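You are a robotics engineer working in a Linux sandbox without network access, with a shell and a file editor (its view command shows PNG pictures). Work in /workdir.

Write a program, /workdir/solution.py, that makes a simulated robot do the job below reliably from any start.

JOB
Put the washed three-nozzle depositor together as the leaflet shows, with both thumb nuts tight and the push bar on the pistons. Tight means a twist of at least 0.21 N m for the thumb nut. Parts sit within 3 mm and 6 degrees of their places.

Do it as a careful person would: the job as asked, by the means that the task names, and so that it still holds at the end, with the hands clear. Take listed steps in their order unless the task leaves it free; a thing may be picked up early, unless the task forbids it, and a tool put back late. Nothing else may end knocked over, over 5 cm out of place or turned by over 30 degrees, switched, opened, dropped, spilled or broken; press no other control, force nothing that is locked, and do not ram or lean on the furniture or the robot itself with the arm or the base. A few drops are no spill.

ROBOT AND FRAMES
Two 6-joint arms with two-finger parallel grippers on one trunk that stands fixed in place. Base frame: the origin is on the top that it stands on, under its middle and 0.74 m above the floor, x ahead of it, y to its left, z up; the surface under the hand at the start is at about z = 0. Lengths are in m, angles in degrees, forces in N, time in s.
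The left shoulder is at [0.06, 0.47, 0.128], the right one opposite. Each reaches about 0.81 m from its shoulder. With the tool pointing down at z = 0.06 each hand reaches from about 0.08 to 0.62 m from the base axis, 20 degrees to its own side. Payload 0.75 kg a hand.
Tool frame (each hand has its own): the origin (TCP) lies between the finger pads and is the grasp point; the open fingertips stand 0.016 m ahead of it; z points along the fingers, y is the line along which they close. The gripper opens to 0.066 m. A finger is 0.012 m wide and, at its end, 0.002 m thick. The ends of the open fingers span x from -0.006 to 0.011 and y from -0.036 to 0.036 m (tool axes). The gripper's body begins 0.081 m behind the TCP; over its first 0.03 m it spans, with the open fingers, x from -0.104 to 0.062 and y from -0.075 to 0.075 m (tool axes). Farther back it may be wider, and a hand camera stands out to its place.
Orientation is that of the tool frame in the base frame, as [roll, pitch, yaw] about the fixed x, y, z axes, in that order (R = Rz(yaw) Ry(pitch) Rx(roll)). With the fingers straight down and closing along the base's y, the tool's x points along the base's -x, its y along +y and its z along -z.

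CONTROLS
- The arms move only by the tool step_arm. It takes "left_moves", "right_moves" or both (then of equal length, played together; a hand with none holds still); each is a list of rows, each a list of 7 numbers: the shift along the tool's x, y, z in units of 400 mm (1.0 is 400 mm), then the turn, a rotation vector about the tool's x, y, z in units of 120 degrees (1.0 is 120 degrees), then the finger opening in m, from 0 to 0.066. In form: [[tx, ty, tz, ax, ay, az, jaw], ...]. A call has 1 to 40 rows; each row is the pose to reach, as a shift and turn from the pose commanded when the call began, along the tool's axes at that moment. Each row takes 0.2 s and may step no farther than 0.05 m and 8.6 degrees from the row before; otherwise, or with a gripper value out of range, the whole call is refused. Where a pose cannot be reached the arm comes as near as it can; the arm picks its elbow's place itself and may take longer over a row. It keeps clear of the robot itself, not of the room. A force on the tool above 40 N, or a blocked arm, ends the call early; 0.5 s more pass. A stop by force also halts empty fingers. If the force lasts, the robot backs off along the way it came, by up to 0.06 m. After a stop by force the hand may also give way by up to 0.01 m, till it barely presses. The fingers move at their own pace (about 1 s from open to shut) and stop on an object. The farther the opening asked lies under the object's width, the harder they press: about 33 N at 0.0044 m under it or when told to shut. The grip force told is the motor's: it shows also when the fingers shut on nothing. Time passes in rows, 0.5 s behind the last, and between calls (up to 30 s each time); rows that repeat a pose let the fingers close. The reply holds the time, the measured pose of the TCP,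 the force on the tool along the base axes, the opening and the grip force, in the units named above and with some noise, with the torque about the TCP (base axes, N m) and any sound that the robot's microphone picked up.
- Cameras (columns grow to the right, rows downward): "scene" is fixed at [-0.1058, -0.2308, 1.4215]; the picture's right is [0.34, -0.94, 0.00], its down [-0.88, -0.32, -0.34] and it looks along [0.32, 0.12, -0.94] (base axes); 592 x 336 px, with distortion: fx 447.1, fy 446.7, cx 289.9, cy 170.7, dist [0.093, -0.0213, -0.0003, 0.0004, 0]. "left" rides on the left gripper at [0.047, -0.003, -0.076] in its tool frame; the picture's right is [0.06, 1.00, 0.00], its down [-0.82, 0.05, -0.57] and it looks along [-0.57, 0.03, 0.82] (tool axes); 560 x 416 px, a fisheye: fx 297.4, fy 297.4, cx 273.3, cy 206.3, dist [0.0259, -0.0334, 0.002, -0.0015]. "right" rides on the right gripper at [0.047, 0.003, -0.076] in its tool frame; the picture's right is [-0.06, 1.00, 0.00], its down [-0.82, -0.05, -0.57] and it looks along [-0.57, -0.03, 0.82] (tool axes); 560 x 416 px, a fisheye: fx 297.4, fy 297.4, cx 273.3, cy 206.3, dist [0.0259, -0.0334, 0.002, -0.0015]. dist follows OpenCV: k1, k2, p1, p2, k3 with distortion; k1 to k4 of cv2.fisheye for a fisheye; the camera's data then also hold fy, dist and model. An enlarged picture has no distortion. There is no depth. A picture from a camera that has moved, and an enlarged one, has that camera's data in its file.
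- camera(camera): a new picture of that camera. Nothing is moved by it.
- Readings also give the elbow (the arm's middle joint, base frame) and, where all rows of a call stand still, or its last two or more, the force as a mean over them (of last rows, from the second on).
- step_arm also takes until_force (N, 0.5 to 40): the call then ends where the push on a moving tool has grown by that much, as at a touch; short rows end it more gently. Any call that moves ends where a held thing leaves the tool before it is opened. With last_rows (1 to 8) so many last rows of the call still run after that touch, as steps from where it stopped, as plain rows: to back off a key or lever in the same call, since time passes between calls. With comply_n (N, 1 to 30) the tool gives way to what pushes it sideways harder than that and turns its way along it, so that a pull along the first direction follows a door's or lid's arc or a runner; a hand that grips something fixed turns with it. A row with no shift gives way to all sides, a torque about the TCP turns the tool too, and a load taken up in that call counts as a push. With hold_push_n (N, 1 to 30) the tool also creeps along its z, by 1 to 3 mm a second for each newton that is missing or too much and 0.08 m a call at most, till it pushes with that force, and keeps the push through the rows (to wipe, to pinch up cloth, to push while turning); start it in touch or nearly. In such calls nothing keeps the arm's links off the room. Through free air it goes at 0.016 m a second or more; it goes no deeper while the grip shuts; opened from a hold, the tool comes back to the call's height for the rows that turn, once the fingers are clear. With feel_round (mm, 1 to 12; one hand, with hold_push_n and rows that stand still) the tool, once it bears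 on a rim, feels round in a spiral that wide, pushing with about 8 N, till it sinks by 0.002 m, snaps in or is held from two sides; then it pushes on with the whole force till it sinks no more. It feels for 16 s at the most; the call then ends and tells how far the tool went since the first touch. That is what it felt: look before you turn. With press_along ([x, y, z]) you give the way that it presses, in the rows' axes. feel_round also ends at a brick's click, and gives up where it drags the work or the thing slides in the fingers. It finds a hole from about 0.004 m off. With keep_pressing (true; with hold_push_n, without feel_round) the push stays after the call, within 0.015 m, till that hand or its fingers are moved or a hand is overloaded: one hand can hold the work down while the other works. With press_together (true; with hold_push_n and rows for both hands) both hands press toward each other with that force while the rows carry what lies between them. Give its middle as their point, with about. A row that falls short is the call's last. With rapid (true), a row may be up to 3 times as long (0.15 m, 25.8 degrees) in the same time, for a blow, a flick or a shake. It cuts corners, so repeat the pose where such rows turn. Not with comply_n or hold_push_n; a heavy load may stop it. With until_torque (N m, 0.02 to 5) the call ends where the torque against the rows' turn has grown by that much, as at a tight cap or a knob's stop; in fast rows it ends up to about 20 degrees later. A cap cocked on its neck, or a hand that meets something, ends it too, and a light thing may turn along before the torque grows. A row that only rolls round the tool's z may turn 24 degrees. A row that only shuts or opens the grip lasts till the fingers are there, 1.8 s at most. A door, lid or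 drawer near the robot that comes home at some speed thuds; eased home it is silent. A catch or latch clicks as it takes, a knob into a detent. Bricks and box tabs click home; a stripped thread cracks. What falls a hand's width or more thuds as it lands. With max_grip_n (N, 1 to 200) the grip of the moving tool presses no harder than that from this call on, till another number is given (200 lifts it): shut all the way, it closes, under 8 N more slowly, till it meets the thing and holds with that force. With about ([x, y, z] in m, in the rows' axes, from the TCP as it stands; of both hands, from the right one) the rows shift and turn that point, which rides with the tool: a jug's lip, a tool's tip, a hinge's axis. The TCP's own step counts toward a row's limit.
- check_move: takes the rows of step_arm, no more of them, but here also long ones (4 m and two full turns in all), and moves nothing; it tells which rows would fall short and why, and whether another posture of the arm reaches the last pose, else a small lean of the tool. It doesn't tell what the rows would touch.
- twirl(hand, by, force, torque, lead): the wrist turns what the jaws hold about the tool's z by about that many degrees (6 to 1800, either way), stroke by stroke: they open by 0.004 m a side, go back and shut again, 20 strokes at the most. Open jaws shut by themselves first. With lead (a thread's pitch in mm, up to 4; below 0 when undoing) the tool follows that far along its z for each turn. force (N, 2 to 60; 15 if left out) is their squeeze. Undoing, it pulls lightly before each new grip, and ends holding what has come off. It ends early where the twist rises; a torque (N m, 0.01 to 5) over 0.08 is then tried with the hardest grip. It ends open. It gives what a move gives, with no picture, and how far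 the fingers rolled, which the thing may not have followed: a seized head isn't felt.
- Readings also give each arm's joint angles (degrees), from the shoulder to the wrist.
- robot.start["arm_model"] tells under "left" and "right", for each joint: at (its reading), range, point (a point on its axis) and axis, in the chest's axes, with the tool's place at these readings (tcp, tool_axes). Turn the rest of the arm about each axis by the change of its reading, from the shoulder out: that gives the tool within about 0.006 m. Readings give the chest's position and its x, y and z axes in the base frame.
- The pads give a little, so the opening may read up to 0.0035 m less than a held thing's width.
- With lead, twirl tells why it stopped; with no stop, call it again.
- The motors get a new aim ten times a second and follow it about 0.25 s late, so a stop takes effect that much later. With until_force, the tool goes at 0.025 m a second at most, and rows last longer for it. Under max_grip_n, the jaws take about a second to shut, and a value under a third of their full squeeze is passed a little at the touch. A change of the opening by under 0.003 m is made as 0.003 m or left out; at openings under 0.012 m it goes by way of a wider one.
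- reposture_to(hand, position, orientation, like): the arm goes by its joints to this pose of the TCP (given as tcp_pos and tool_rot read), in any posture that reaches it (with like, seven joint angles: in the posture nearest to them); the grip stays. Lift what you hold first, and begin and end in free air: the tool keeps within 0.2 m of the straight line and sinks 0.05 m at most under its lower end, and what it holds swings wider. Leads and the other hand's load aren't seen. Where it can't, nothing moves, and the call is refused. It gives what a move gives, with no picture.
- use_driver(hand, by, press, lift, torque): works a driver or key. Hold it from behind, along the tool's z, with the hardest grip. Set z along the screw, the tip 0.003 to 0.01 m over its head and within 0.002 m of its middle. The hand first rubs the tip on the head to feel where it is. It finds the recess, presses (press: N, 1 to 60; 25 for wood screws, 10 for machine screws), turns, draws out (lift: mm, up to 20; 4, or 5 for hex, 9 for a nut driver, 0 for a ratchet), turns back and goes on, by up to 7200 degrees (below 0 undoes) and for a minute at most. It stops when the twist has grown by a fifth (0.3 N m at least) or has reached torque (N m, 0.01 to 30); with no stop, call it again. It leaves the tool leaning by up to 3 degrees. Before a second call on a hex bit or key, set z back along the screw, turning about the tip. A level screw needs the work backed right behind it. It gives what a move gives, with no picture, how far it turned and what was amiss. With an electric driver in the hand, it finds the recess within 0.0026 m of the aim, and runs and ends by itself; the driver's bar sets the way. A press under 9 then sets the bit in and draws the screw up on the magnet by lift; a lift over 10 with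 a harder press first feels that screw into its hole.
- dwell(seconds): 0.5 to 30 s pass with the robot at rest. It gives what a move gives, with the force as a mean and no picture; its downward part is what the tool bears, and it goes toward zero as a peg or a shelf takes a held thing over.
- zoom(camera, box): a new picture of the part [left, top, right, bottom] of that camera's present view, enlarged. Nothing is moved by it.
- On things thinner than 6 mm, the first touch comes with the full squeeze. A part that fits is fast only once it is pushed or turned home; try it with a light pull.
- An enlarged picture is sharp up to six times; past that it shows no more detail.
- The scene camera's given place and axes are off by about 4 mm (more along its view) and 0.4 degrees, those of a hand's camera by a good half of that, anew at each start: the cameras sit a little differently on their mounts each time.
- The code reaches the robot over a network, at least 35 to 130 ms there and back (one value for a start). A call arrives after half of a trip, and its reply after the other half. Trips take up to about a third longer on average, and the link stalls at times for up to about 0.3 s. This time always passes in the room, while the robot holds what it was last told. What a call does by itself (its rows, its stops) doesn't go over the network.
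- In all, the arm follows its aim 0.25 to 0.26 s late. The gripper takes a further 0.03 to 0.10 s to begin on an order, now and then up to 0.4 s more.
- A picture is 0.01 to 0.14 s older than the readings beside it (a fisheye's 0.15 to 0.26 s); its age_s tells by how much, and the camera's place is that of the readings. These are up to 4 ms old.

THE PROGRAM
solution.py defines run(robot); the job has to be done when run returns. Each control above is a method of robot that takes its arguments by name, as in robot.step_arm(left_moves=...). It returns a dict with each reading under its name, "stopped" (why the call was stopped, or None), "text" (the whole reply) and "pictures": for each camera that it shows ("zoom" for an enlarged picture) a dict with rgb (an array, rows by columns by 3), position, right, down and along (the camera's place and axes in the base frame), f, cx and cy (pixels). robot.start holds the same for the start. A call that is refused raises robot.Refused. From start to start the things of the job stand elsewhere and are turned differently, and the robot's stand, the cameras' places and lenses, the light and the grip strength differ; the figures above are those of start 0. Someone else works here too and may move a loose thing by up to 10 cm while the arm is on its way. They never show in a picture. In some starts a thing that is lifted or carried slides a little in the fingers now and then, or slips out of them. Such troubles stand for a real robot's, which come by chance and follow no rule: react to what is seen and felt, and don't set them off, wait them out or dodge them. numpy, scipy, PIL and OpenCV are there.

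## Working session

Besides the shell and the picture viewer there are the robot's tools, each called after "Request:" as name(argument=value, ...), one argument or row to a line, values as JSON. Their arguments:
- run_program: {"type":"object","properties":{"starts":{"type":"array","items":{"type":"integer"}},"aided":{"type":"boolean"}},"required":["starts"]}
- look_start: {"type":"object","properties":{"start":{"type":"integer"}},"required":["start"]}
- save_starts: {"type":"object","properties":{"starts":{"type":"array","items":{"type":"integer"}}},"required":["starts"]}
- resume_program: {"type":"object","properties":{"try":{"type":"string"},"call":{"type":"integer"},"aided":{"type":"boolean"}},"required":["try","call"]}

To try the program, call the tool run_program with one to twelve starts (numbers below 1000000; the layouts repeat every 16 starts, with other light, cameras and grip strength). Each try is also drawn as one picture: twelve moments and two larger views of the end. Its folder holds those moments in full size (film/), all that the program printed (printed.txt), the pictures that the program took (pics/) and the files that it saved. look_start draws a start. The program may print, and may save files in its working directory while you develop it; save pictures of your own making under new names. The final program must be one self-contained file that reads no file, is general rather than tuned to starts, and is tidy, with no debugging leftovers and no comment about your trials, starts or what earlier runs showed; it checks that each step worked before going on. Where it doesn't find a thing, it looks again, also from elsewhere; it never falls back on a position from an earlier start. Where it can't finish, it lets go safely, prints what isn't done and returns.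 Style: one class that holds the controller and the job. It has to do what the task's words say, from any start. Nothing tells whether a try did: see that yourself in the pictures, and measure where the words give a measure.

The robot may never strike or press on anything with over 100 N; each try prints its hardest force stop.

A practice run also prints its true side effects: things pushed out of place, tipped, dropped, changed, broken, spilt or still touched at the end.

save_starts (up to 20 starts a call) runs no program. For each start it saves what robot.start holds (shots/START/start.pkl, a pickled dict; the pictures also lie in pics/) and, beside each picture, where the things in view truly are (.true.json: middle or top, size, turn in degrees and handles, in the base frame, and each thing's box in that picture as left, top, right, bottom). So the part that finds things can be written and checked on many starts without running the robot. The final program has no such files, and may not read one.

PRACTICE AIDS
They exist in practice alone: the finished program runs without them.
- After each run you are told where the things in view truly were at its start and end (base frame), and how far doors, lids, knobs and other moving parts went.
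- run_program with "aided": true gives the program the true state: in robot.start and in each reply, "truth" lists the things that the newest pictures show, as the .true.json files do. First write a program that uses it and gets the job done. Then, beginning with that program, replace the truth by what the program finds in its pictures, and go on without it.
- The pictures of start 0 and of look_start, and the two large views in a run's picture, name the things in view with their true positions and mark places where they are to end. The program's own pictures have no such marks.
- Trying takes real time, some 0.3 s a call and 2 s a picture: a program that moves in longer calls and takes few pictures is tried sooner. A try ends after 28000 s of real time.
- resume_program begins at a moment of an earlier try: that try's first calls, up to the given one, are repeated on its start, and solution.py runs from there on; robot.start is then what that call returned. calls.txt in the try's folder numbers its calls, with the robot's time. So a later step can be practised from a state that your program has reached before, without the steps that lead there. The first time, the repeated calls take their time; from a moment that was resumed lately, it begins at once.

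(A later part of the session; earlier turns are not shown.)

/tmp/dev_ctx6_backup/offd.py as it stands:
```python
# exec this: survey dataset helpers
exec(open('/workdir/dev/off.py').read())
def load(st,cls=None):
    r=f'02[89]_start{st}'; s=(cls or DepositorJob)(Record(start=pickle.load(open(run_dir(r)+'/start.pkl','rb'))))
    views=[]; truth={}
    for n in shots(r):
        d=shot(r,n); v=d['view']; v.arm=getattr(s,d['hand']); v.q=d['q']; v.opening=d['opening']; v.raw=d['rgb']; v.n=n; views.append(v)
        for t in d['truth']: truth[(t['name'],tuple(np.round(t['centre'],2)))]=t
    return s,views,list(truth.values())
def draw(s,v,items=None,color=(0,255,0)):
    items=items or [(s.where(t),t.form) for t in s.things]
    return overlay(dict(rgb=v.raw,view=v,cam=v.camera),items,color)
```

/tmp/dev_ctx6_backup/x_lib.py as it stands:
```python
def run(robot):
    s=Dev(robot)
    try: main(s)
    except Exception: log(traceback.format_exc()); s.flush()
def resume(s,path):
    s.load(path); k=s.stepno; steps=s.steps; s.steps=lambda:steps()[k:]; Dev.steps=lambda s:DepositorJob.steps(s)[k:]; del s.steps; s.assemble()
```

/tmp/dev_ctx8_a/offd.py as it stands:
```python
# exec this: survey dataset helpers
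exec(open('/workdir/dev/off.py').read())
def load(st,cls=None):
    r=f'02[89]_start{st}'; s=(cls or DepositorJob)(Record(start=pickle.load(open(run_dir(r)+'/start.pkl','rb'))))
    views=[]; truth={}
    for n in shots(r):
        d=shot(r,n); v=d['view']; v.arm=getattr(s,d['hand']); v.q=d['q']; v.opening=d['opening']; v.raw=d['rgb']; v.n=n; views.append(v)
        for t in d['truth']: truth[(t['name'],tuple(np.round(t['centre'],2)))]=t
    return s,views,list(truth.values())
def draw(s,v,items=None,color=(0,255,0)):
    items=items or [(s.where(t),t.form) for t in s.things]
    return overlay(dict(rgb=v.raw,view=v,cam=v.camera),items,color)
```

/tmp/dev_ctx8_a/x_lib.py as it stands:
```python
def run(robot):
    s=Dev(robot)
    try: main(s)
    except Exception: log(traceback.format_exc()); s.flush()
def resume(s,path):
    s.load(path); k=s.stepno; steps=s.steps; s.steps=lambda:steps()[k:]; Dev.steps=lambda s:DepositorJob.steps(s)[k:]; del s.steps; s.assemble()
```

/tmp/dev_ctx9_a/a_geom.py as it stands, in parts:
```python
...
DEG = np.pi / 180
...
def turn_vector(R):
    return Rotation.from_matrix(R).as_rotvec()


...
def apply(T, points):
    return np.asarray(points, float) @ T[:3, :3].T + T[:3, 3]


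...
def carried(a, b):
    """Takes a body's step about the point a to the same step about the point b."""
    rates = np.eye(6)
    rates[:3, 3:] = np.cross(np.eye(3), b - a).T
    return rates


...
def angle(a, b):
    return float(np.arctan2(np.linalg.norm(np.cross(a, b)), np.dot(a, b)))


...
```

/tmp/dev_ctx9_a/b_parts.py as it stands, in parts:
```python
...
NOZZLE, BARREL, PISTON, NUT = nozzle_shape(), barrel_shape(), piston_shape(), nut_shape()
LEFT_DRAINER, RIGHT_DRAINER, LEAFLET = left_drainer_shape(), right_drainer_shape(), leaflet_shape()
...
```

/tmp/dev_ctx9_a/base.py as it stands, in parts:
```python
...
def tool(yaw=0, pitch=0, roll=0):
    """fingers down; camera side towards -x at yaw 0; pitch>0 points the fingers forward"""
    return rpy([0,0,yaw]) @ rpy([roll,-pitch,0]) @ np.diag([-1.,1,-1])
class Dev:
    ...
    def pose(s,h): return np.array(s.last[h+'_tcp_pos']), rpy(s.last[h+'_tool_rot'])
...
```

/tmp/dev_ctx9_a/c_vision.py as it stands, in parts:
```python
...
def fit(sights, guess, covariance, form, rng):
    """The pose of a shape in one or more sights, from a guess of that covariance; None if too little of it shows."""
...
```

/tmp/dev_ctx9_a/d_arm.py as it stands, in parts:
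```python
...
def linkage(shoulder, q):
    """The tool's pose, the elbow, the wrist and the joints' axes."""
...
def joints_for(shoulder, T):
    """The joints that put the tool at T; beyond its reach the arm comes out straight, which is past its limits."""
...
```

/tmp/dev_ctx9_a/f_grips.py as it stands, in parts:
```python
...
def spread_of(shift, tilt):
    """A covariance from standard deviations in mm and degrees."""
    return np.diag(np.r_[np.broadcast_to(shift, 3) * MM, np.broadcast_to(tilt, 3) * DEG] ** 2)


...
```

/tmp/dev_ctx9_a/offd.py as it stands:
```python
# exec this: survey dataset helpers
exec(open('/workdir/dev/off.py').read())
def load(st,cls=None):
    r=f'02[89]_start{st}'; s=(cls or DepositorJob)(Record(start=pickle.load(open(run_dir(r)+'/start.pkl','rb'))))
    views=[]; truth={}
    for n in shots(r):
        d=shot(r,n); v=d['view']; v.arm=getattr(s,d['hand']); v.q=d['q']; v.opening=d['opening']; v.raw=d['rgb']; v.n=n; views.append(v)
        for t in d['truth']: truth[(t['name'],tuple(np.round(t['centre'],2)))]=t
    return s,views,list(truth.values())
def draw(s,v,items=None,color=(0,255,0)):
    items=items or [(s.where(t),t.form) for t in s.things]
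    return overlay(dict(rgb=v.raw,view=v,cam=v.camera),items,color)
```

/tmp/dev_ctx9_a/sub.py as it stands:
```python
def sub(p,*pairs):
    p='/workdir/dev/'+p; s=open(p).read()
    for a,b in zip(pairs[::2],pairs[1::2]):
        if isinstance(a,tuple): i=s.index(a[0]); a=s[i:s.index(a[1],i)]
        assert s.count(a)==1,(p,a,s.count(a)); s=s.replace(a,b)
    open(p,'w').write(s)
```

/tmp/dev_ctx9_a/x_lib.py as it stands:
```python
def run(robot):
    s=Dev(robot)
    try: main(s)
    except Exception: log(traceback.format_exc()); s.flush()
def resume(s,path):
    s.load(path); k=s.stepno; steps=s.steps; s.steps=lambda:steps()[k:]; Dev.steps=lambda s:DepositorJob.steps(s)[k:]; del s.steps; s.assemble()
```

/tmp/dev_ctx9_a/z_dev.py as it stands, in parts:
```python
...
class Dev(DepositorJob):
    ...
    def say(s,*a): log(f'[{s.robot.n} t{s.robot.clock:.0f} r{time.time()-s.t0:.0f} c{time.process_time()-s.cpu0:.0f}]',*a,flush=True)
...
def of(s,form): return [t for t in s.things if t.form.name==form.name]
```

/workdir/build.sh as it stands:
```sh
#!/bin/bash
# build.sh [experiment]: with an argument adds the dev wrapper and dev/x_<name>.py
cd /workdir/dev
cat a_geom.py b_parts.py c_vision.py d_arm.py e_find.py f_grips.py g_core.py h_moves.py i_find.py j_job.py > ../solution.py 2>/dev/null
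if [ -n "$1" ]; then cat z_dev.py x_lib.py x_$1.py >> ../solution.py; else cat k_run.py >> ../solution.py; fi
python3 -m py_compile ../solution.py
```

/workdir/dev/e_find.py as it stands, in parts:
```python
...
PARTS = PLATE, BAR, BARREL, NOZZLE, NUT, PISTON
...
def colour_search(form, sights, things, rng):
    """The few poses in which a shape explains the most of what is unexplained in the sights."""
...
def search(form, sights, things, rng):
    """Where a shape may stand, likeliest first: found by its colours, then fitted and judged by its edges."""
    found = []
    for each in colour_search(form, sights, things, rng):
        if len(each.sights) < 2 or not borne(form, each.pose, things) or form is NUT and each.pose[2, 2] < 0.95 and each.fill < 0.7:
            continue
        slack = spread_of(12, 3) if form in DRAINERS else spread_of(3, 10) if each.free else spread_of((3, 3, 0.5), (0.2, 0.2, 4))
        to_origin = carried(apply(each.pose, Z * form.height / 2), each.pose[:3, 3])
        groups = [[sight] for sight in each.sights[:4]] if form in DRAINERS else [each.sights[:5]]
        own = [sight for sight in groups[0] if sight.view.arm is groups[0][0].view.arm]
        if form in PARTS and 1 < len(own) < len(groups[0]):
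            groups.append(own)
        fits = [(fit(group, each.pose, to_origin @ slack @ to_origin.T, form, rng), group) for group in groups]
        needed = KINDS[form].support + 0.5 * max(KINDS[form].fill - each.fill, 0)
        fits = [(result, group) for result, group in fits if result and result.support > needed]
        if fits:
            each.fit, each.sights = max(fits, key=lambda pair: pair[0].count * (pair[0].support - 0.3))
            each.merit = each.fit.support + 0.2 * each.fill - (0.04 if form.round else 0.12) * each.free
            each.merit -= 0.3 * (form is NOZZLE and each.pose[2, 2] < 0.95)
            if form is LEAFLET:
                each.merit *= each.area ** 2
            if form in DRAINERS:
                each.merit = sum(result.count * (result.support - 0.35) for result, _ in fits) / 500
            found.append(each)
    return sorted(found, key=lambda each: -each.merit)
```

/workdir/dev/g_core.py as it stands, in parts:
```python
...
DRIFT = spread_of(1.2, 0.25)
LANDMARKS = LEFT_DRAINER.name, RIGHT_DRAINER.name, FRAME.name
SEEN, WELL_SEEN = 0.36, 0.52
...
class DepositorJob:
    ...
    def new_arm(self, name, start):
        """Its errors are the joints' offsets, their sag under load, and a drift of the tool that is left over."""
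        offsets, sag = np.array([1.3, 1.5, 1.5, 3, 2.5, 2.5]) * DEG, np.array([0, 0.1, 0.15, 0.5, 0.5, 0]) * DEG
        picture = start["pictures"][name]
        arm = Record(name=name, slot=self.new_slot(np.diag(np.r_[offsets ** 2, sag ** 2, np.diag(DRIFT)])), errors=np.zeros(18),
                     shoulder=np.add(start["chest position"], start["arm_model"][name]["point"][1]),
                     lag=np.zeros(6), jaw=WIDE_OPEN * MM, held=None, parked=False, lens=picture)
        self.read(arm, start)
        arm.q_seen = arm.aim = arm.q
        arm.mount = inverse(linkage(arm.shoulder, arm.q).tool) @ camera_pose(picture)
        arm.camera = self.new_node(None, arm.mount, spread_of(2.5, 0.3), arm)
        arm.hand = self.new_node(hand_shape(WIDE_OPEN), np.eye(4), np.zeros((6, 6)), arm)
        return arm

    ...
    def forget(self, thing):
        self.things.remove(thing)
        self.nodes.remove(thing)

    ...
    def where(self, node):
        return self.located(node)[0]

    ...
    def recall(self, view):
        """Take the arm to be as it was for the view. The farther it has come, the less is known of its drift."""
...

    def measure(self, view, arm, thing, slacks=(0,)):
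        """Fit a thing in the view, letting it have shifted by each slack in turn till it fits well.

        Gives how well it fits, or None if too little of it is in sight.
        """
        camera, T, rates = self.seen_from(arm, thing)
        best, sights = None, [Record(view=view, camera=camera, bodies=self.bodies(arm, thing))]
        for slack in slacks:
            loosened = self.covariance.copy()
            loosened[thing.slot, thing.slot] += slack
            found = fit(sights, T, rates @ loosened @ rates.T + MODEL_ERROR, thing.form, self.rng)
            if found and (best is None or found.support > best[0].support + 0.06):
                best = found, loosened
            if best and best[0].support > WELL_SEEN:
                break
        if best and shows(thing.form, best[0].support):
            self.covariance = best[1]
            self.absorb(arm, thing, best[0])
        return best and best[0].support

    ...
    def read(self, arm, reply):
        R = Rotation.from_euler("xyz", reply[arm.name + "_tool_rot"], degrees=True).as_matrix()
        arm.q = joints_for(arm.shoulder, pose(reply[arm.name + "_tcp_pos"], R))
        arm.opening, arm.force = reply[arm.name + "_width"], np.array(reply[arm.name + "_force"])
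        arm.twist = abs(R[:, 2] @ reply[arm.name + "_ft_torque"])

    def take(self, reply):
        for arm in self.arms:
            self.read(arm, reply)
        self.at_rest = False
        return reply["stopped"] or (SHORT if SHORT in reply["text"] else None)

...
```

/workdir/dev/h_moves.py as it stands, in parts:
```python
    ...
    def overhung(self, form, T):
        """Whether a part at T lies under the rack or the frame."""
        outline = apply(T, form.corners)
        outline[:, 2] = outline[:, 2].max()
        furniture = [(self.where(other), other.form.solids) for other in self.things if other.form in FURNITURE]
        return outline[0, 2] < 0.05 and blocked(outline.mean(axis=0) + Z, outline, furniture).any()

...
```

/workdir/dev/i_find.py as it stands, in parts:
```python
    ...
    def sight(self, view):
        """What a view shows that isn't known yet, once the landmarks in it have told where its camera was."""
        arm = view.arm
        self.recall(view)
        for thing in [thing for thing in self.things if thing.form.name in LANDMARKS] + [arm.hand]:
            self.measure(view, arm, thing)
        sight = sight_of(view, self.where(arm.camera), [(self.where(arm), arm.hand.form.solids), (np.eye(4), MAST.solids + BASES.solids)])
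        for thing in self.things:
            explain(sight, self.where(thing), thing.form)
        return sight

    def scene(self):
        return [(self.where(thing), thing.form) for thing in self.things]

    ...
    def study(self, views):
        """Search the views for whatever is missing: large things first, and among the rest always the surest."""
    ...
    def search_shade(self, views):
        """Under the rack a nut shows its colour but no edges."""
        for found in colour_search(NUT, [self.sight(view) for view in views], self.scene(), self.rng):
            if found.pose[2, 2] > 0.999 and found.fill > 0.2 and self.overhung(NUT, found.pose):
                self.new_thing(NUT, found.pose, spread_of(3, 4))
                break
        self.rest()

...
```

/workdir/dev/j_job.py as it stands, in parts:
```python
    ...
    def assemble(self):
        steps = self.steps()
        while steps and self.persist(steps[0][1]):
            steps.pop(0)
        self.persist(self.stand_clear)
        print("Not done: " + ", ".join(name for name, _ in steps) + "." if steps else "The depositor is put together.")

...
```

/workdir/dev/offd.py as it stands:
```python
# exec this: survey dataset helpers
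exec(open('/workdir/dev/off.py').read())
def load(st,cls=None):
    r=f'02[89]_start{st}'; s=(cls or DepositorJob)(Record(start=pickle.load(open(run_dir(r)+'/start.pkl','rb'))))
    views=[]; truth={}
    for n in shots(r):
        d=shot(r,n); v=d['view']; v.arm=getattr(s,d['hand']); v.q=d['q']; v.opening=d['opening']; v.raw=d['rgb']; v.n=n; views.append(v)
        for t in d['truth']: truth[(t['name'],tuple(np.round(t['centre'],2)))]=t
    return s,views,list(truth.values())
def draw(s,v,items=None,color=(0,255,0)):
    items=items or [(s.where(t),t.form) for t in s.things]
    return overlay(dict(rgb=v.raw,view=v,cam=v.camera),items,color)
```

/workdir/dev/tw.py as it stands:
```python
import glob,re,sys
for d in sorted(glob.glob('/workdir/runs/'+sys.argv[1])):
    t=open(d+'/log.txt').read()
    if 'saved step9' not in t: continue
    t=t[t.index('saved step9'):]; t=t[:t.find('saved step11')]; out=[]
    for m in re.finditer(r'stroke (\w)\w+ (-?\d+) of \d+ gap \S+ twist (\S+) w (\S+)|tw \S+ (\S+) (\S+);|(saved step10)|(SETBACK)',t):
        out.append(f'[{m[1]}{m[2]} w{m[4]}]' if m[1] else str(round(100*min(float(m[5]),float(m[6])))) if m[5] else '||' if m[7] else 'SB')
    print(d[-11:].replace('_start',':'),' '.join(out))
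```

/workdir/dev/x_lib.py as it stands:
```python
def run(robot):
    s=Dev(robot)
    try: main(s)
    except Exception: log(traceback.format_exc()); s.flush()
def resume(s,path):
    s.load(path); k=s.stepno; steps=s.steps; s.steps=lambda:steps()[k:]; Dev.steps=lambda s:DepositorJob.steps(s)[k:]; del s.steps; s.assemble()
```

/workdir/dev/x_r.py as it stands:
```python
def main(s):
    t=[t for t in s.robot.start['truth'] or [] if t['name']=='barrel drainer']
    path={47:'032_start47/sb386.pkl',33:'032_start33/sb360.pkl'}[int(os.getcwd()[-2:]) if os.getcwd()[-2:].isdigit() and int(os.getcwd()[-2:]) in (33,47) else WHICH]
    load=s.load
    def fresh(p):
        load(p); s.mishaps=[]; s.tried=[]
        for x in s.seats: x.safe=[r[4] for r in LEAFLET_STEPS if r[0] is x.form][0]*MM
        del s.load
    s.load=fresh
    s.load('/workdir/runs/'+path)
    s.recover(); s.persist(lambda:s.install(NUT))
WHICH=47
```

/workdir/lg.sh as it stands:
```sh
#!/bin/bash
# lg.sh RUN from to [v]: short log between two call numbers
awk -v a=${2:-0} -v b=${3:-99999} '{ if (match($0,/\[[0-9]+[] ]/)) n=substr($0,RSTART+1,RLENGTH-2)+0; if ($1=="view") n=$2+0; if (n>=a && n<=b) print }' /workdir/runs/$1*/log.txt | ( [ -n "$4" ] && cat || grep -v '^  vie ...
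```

```bash
cd /workdir && cat > dev/calib.py <<'EOF'
# calibration consistency over seeds: python3 dev/calib.py starts...
exec(open('/workdir/dev/offd.py').read())
plain=search
def search(form,*a):
    if form in PARTS: raise Setback
    return [] if form is LEAFLET else plain(form,*a)
for st in map(int,sys.argv[1:]):
    E=[]
    for seed in range(4,12):
        s,V,tr=load(st); s.rng=np.random.default_rng(seed)
        try: s.study(V)
        except Setback: pass
        cams=[]
        for v in V: s.recall(v); cams.append(s.where(v.arm.camera))
        E.append(np.array(cams))
    M=np.median(E,0); print(st,' '.join('%.0f/%.1f'%(np.linalg.norm((e-M)[:,:3,3],axis=1).max()*1e3,np.abs((e-M)[:,:3,:3]).max()/DEG) for e in E),flush=True)
EOF
c() { (python3 dev/calib.py 16 17 18 19 20 21 22 23 > /tmp/c1 & python3 dev/calib.py 24 25 26 27 28 29 30 31 > /tmp/c2; wait); cat /tmp/c1 /tmp/c2; }
c | grep -E " ([4-9]|[1-9][0-9]+)/"
cat > /tmp/e.py <<'EOF'
exec(open('/workdir/dev/sub.py').read())
sub('g_core.py','''        offsets, sag = np.array([1.3, 1.5, 1.5, 3, 2.5, 2.5]) * DEG, np.array([0, 0.1, 0.15, 0.5, 0.5, 0]) * DEG
''','','np.diag(np.r_[offsets ** 2, sag ** 2, np.diag(DRIFT)])','ARM_ERROR',
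'''LANDMARKS =''','''ARM_ERROR = np.diag(np.r_[np.radians([1.3, 1.5, 1.5, 3, 2.5, 2.5, 0, 0.1, 0.15, 0.5, 0.5, 0]) ** 2, np.diag(DRIFT)])
LANDMARKS =''',
'thing, slacks=(0,)):','thing, slacks=(0,), loose=None):',
'letting it have shifted by each slack in turn till it fits well.','letting it, or what else is named as loose, be off by each slack in turn till it fits well.',
'''        for slack in slacks:
''','''        slot = (loose or thing).slot
        for slack in slacks:
''','loosened[thing.slot, thing.slot] += slack','loosened[slot, slot] += slack',
'best[0].support + 0.06)','best[0].support + max(0.06, 7 / found.count))')
sub('i_find.py','''        for thing in [thing for thing in self.things if thing.form.name in LANDMARKS] + [arm.hand]:
            self.measure(view, arm, thing)
''','''        for thing in [thing for thing in self.things if thing.form.name in LANDMARKS]:
            self.measure(view, arm, thing, (0,) if self.frame else (0, 0.1 * ARM_ERROR, ARM_ERROR), arm)
        self.measure(view, arm, arm.hand)
''')
EOF
python3 /tmp/e.py; ./build.sh survey; echo NEW; c | grep -E " ([4-9]|[1-9][0-9]+)/"
```

```text
24 14/2.2 0/0.0 0/0.0 0/0.0 0/0.0 0/0.0 0/0.0 0/0.0
NEW
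Still running in the background as job /tmp/bash_jobs.1000/f517f2a67e2c (pid 4851).
```

```bash
cd /workdir && cat /tmp/c2 | head -3; cat /tmp/c1 /tmp/c2 | wc -l; cat > /tmp/t7.py <<'EOF'
exec(open('/workdir/dev/offd.py').read())
for st in (20,):
  s,V,tr=load(st); s.study(V); 
  for t in list(of(s,NUT)):
    x=min([x for x in tr if x['name']=='thumb nut'],key=lambda x:np.linalg.norm(t.pose[:3,3]-x['centre']))
    if x['tilt']>15: s.forget(t); P=np.array(x['centre']); print(x['centre'],x['tilt'])
  sights=[s.sight(v) for v in V]
  for e in colour_search(NUT,sights,s.scene(),s.rng):
        slack=spread_of(3,10) if e.free else spread_of((3,3,.5),(.2,.2,4)); o=carried(apply(e.pose,Z*.0085),e.pose[:3,3]); f=fit(e.sights[:5],e.pose,o@slack@o.T,NUT,s.rng)
        print('  ','FREE' if e.free else 'flat','tilt %.0f off %.0f area %.0f fill %.2f n%d'%(angle(e.pose[:3,2],Z)/DEG,np.linalg.norm(apply(e.pose,Z*.0085)-P)*1e3,e.area,e.fill,len(e.sights)),f and 'sup %.2f cnt %d'%(f.support,f.count))
EOF
python3 /tmp/t7.py
```

```text
24 2/0.2 0/0.0 0/0.0 0/0.0 0/0.0 0/0.0 0/0.0 0/0.0
25 0/0.0 0/0.0 0/0.0 0/0.0 0/0.0 0/0.0 0/0.0 0/0.0
26 0/0.0 0/0.0 0/0.1 0/0.0 1/0.1 0/0.0 0/0.0 0/0.1
16
[0.248, 0.408, 0.012] 46
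   flat tilt 0 off 10 area 2079 fill 0.65 n2 sup 0.37 cnt 87
   flat tilt 0 off 130 area 322 fill 0.22 n1 sup 0.25 cnt 30
   flat tilt 0 off 96 area 201 fill 0.19 n1 sup 0.25 cnt 30
   flat tilt 0 off 549 area 175 fill 0.07 n2 sup 0.32 cnt 18
   flat tilt 38 off 8 area 1986 fill 0.60 n2 sup 0.33 cnt 105
   flat tilt 38 off 7 area 1933 fill 0.58 n2 sup 0.29 cnt 104
   flat tilt 38 off 10 area 1856 fill 0.59 n2 sup 0.30 cnt 102
   flat tilt 38 off 13 area 1826 fill 0.58 n2 sup 0.35 cnt 115
   FREE tilt 164 off 8 area 2080 fill 0.61 n2 sup 0.33 cnt 136
   FREE tilt 173 off 13 area 2046 fill 0.61 n2 sup 0.34 cnt 127
   FREE tilt 42 off 7 area 2006 fill 0.61 n2 sup 0.37 cnt 94
   FREE tilt 18 off 16 area 2001 fill 0.59 n2 sup 0.33 cnt 106
```

```bash
cd /workdir && cat > /tmp/e.py <<'EOF'
exec(open('/workdir/dev/sub.py').read())
sub('e_find.py','each.fill < 0.7:','each.fill < 0.55:')
sub('i_find.py','Under the rack a nut shows its colour but no edges.','In deep shade, as under the rack, a nut shows its colour but no edges.',
'found.fill > 0.2 and self.overhung(NUT, found.pose):','found.fill > (0.2 if self.overhung(NUT, found.pose) else 0.55):')
EOF
python3 /tmp/e.py; sed -i 's/^WHICH=47/WHICH=33/' dev/x_r.py; ./build.sh r
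```

```text
(no output)
```

Request:
resume_program(
  try="032_start33",
  call=360,
  aided=true,
)

```text
start 33: the program ran to its end; ended at 686 s after 102 calls; force stops 0; side effects: none; picture: runs/036_start33/film.png
truly, at the start (base frame, m): depositor frame middle [0.242, 0.025, 0.086], turned -92.0 degrees; depositor nozzle middle [0.322, 0.354, 0.04], turned -87.0 degrees; depositor barrel middle [0.409, 0.463, 0.019], turned 1.0 degrees; depositor piston middle [0.375, -0.05, 0.011], turned 179.0 degrees; depositor nozzle middle [0.325, 0.292, 0.04], turned -87.0 degrees; depositor barrel middle [0.502, 0.258, 0.019], turned -89.0 degrees; depositor piston middle [0.423, -0.216, 0.074], turned 93.0 degrees; depositor nozzle middle [0.329, 0.231, 0.04], turned -87.0 degrees; depositor barrel middle [0.245, 0.212, 0.048], turned 126.0 degrees; depositor piston middle [0.451, -0.375, 0.074], turned 35.0 degrees; clamp plate middle [0.264, -0.276, 0.024], turned -84.0 degrees; push bar middle [0.34, -0.268, 0.027], turned -84.0 degrees; thumb nut middle [0.302, 0.413, 0.009], turned -69.0 degrees; thumb nut middle [0.385, 0.34, 0.017], turned 89.0 degrees; piston drainer middle [0.336, -0.268, 0.01], turned -84.0 degrees; barrel drainer middle [0.337, 0.293, 0.024], turned -87.0 degrees
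truly, at the end (base frame, m): depositor frame middle [0.242, 0.025, 0.086], turned -92.0 degrees; depositor nozzle middle [0.241, -0.032, 0.054], turned -30.0 degrees; depositor barrel middle [0.241, 0.025, 0.102], turned -17.0 degrees; depositor piston middle [0.375, -0.05, 0.011], turned 179.0 degrees; depositor nozzle middle [0.242, 0.025, 0.054], turned -120.0 degrees; depositor barrel middle [0.244, 0.08, 0.102], turned 58.0 degrees; depositor piston middle [0.423, -0.216, 0.074], turned 93.0 degrees; depositor nozzle middle [0.244, 0.08, 0.054], turned -88.0 degrees; depositor barrel middle [0.241, -0.031, 0.102], turned 123.0 degrees; depositor piston middle [0.451, -0.375, 0.074], turned 35.0 degrees; clamp plate middle [0.242, 0.025, 0.146], turned 88.0 degrees; push bar middle [0.34, -0.268, 0.027], turned -84.0 degrees; thumb nut middle [0.238, -0.077, 0.166], turned -101.0 degrees; thumb nut middle [0.246, 0.127, 0.166], turned -55.0 degrees; piston drainer middle [0.336, -0.268, 0.01], turned -84.0 degrees; barrel drainer middle [0.336, 0.293, 0.024], turned -87.0 degrees
Setback: a thumb nut is out of reach.
```

```bash
cd /workdir && W=150 ./lg.sh 036 0 999 | grep -v saved | head -24
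```

```text
[1 t510] SURVEY [296.62 333.04 7.96]
 found thumb nut [296 333 17] tilt 0 sup 0.62 fill 0.77 | off 2 tilt 0
[12 t527] surveyed; missing []
[21 t546] SETBACK Setback('a thumb nut is out of reach')
[22 t549] SURVEY [296.17 332.77 8.03]
 found thumb nut [282 329 16] tilt 0 sup 0.74 fill 0.81 | off 2 tilt 0
[33 t575] surveyed; missing []
[33 t575] PICK thumb nut left tilt 15 z 11 cost 1.66 from [282.29 329.11 7.8 ] 0 to [243.65 125.98 149.99] 
[37 t589] picked False 0.0459
[37 t589] PICK thumb nut left tilt 30 z 11 cost 2.38 from [278.76 328.68 6.78] 14 to [100. 150. 0.] TABLE 0
[45 t610] picked True 0.0265
(-0.0 0.1 2.7|4) (0.0 1.1 0.0|6) (-0.4 1.4 -1.1|18) (-0.4 2.5 -2.1|20) (-0.4 2.2 -3.3|27) [57 t625] lowered -3.3 elbow 100
[61 t629] PICK thumb nut left tilt 0 z 11 cost 0.21 from [ 98.79 153.55 -0.55] 3 to [243.74 125.89 149.99] 
[68 t642] picked True 0.027
(0.3 -0.8 22.2|10) (0.1 -1.0 22.1|19) [79 t656] lowered 22.1 elbow 90
 [80] step_arm: the left tool went since the first touch: [0.001, -0.0023, -0.0065] | stopped in row 3 (left hand): it sank and bears again, or is hel
(-0.1 0.1 22.4|6) (-1.1 -0.7 19.2|6) (-0.6 -1.0 17.1|7) (-0.7 -0.9 13.2|7) (-0.5 -1.0 8.7|5) (-0.9 -1.0 7.2|15) (-0.9 -1.1 7.1|18) [94 t678] lowered 7
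[98 t682] SEAT True thumb nut est [243.76 125.97 166. ] tilt 0.0 yaw 88.3 T[0.246, 0.127, 0.166] tilt 0 yaw -55.0
[101 t686] SEAT True thumb nut est [236.51 -79.02 165.88] tilt 0.0 yaw 88.1 T[0.238, -0.077, 0.166] tilt 0 yaw -101.0
[102 t686] SEAT True thumb nut est [243.74 126. 166.02] tilt 0.0 yaw 88.1 T[0.246, 0.127, 0.166] tilt 0 yaw -55.0
```

```bash
cd /workdir && cat > dev/x_drop.py <<'EOF'
RNG=np.random.default_rng()
def main(s):
    s.drop=False; s.drops=0
    carry,send=Dev.carry_over,Dev.send
    def carry_over(s,plan):
        s.drop=RNG.random()<0.33 and s.drops<6
        try: carry(s,plan)
        finally: s.drop=False
    def send2(s,arm,moves,**o):
        if s.drop and len(moves)>8:
            s.drop=False; s.drops+=1; moves=moves[:RNG.integers(4,len(moves))]
            rows=[[*map(float,T[:3,3]/.4),*map(float,turn_vector(T[:3,:3])/(120*DEG)),0 if i<len(moves)-3 else min(.066,arm.opening+.012)] for i,T in enumerate(moves)]
            s.take(s.robot.step_arm(**{arm.name+'_moves':rows})); arm.aim=joints_for(arm.shoulder,linkage(arm.shoulder,arm.aim).tool@moves[-1])
            s.say('DROP',arm.held.form.name,s.where(arm.held)[:3,3]*1e3); moves=[np.eye(4)]
        return send(s,arm,moves,**o)
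    Dev.carry_over,Dev.send=carry_over,send2
    s.assemble()
EOF
./build.sh drop
```

```text
(no output)
```

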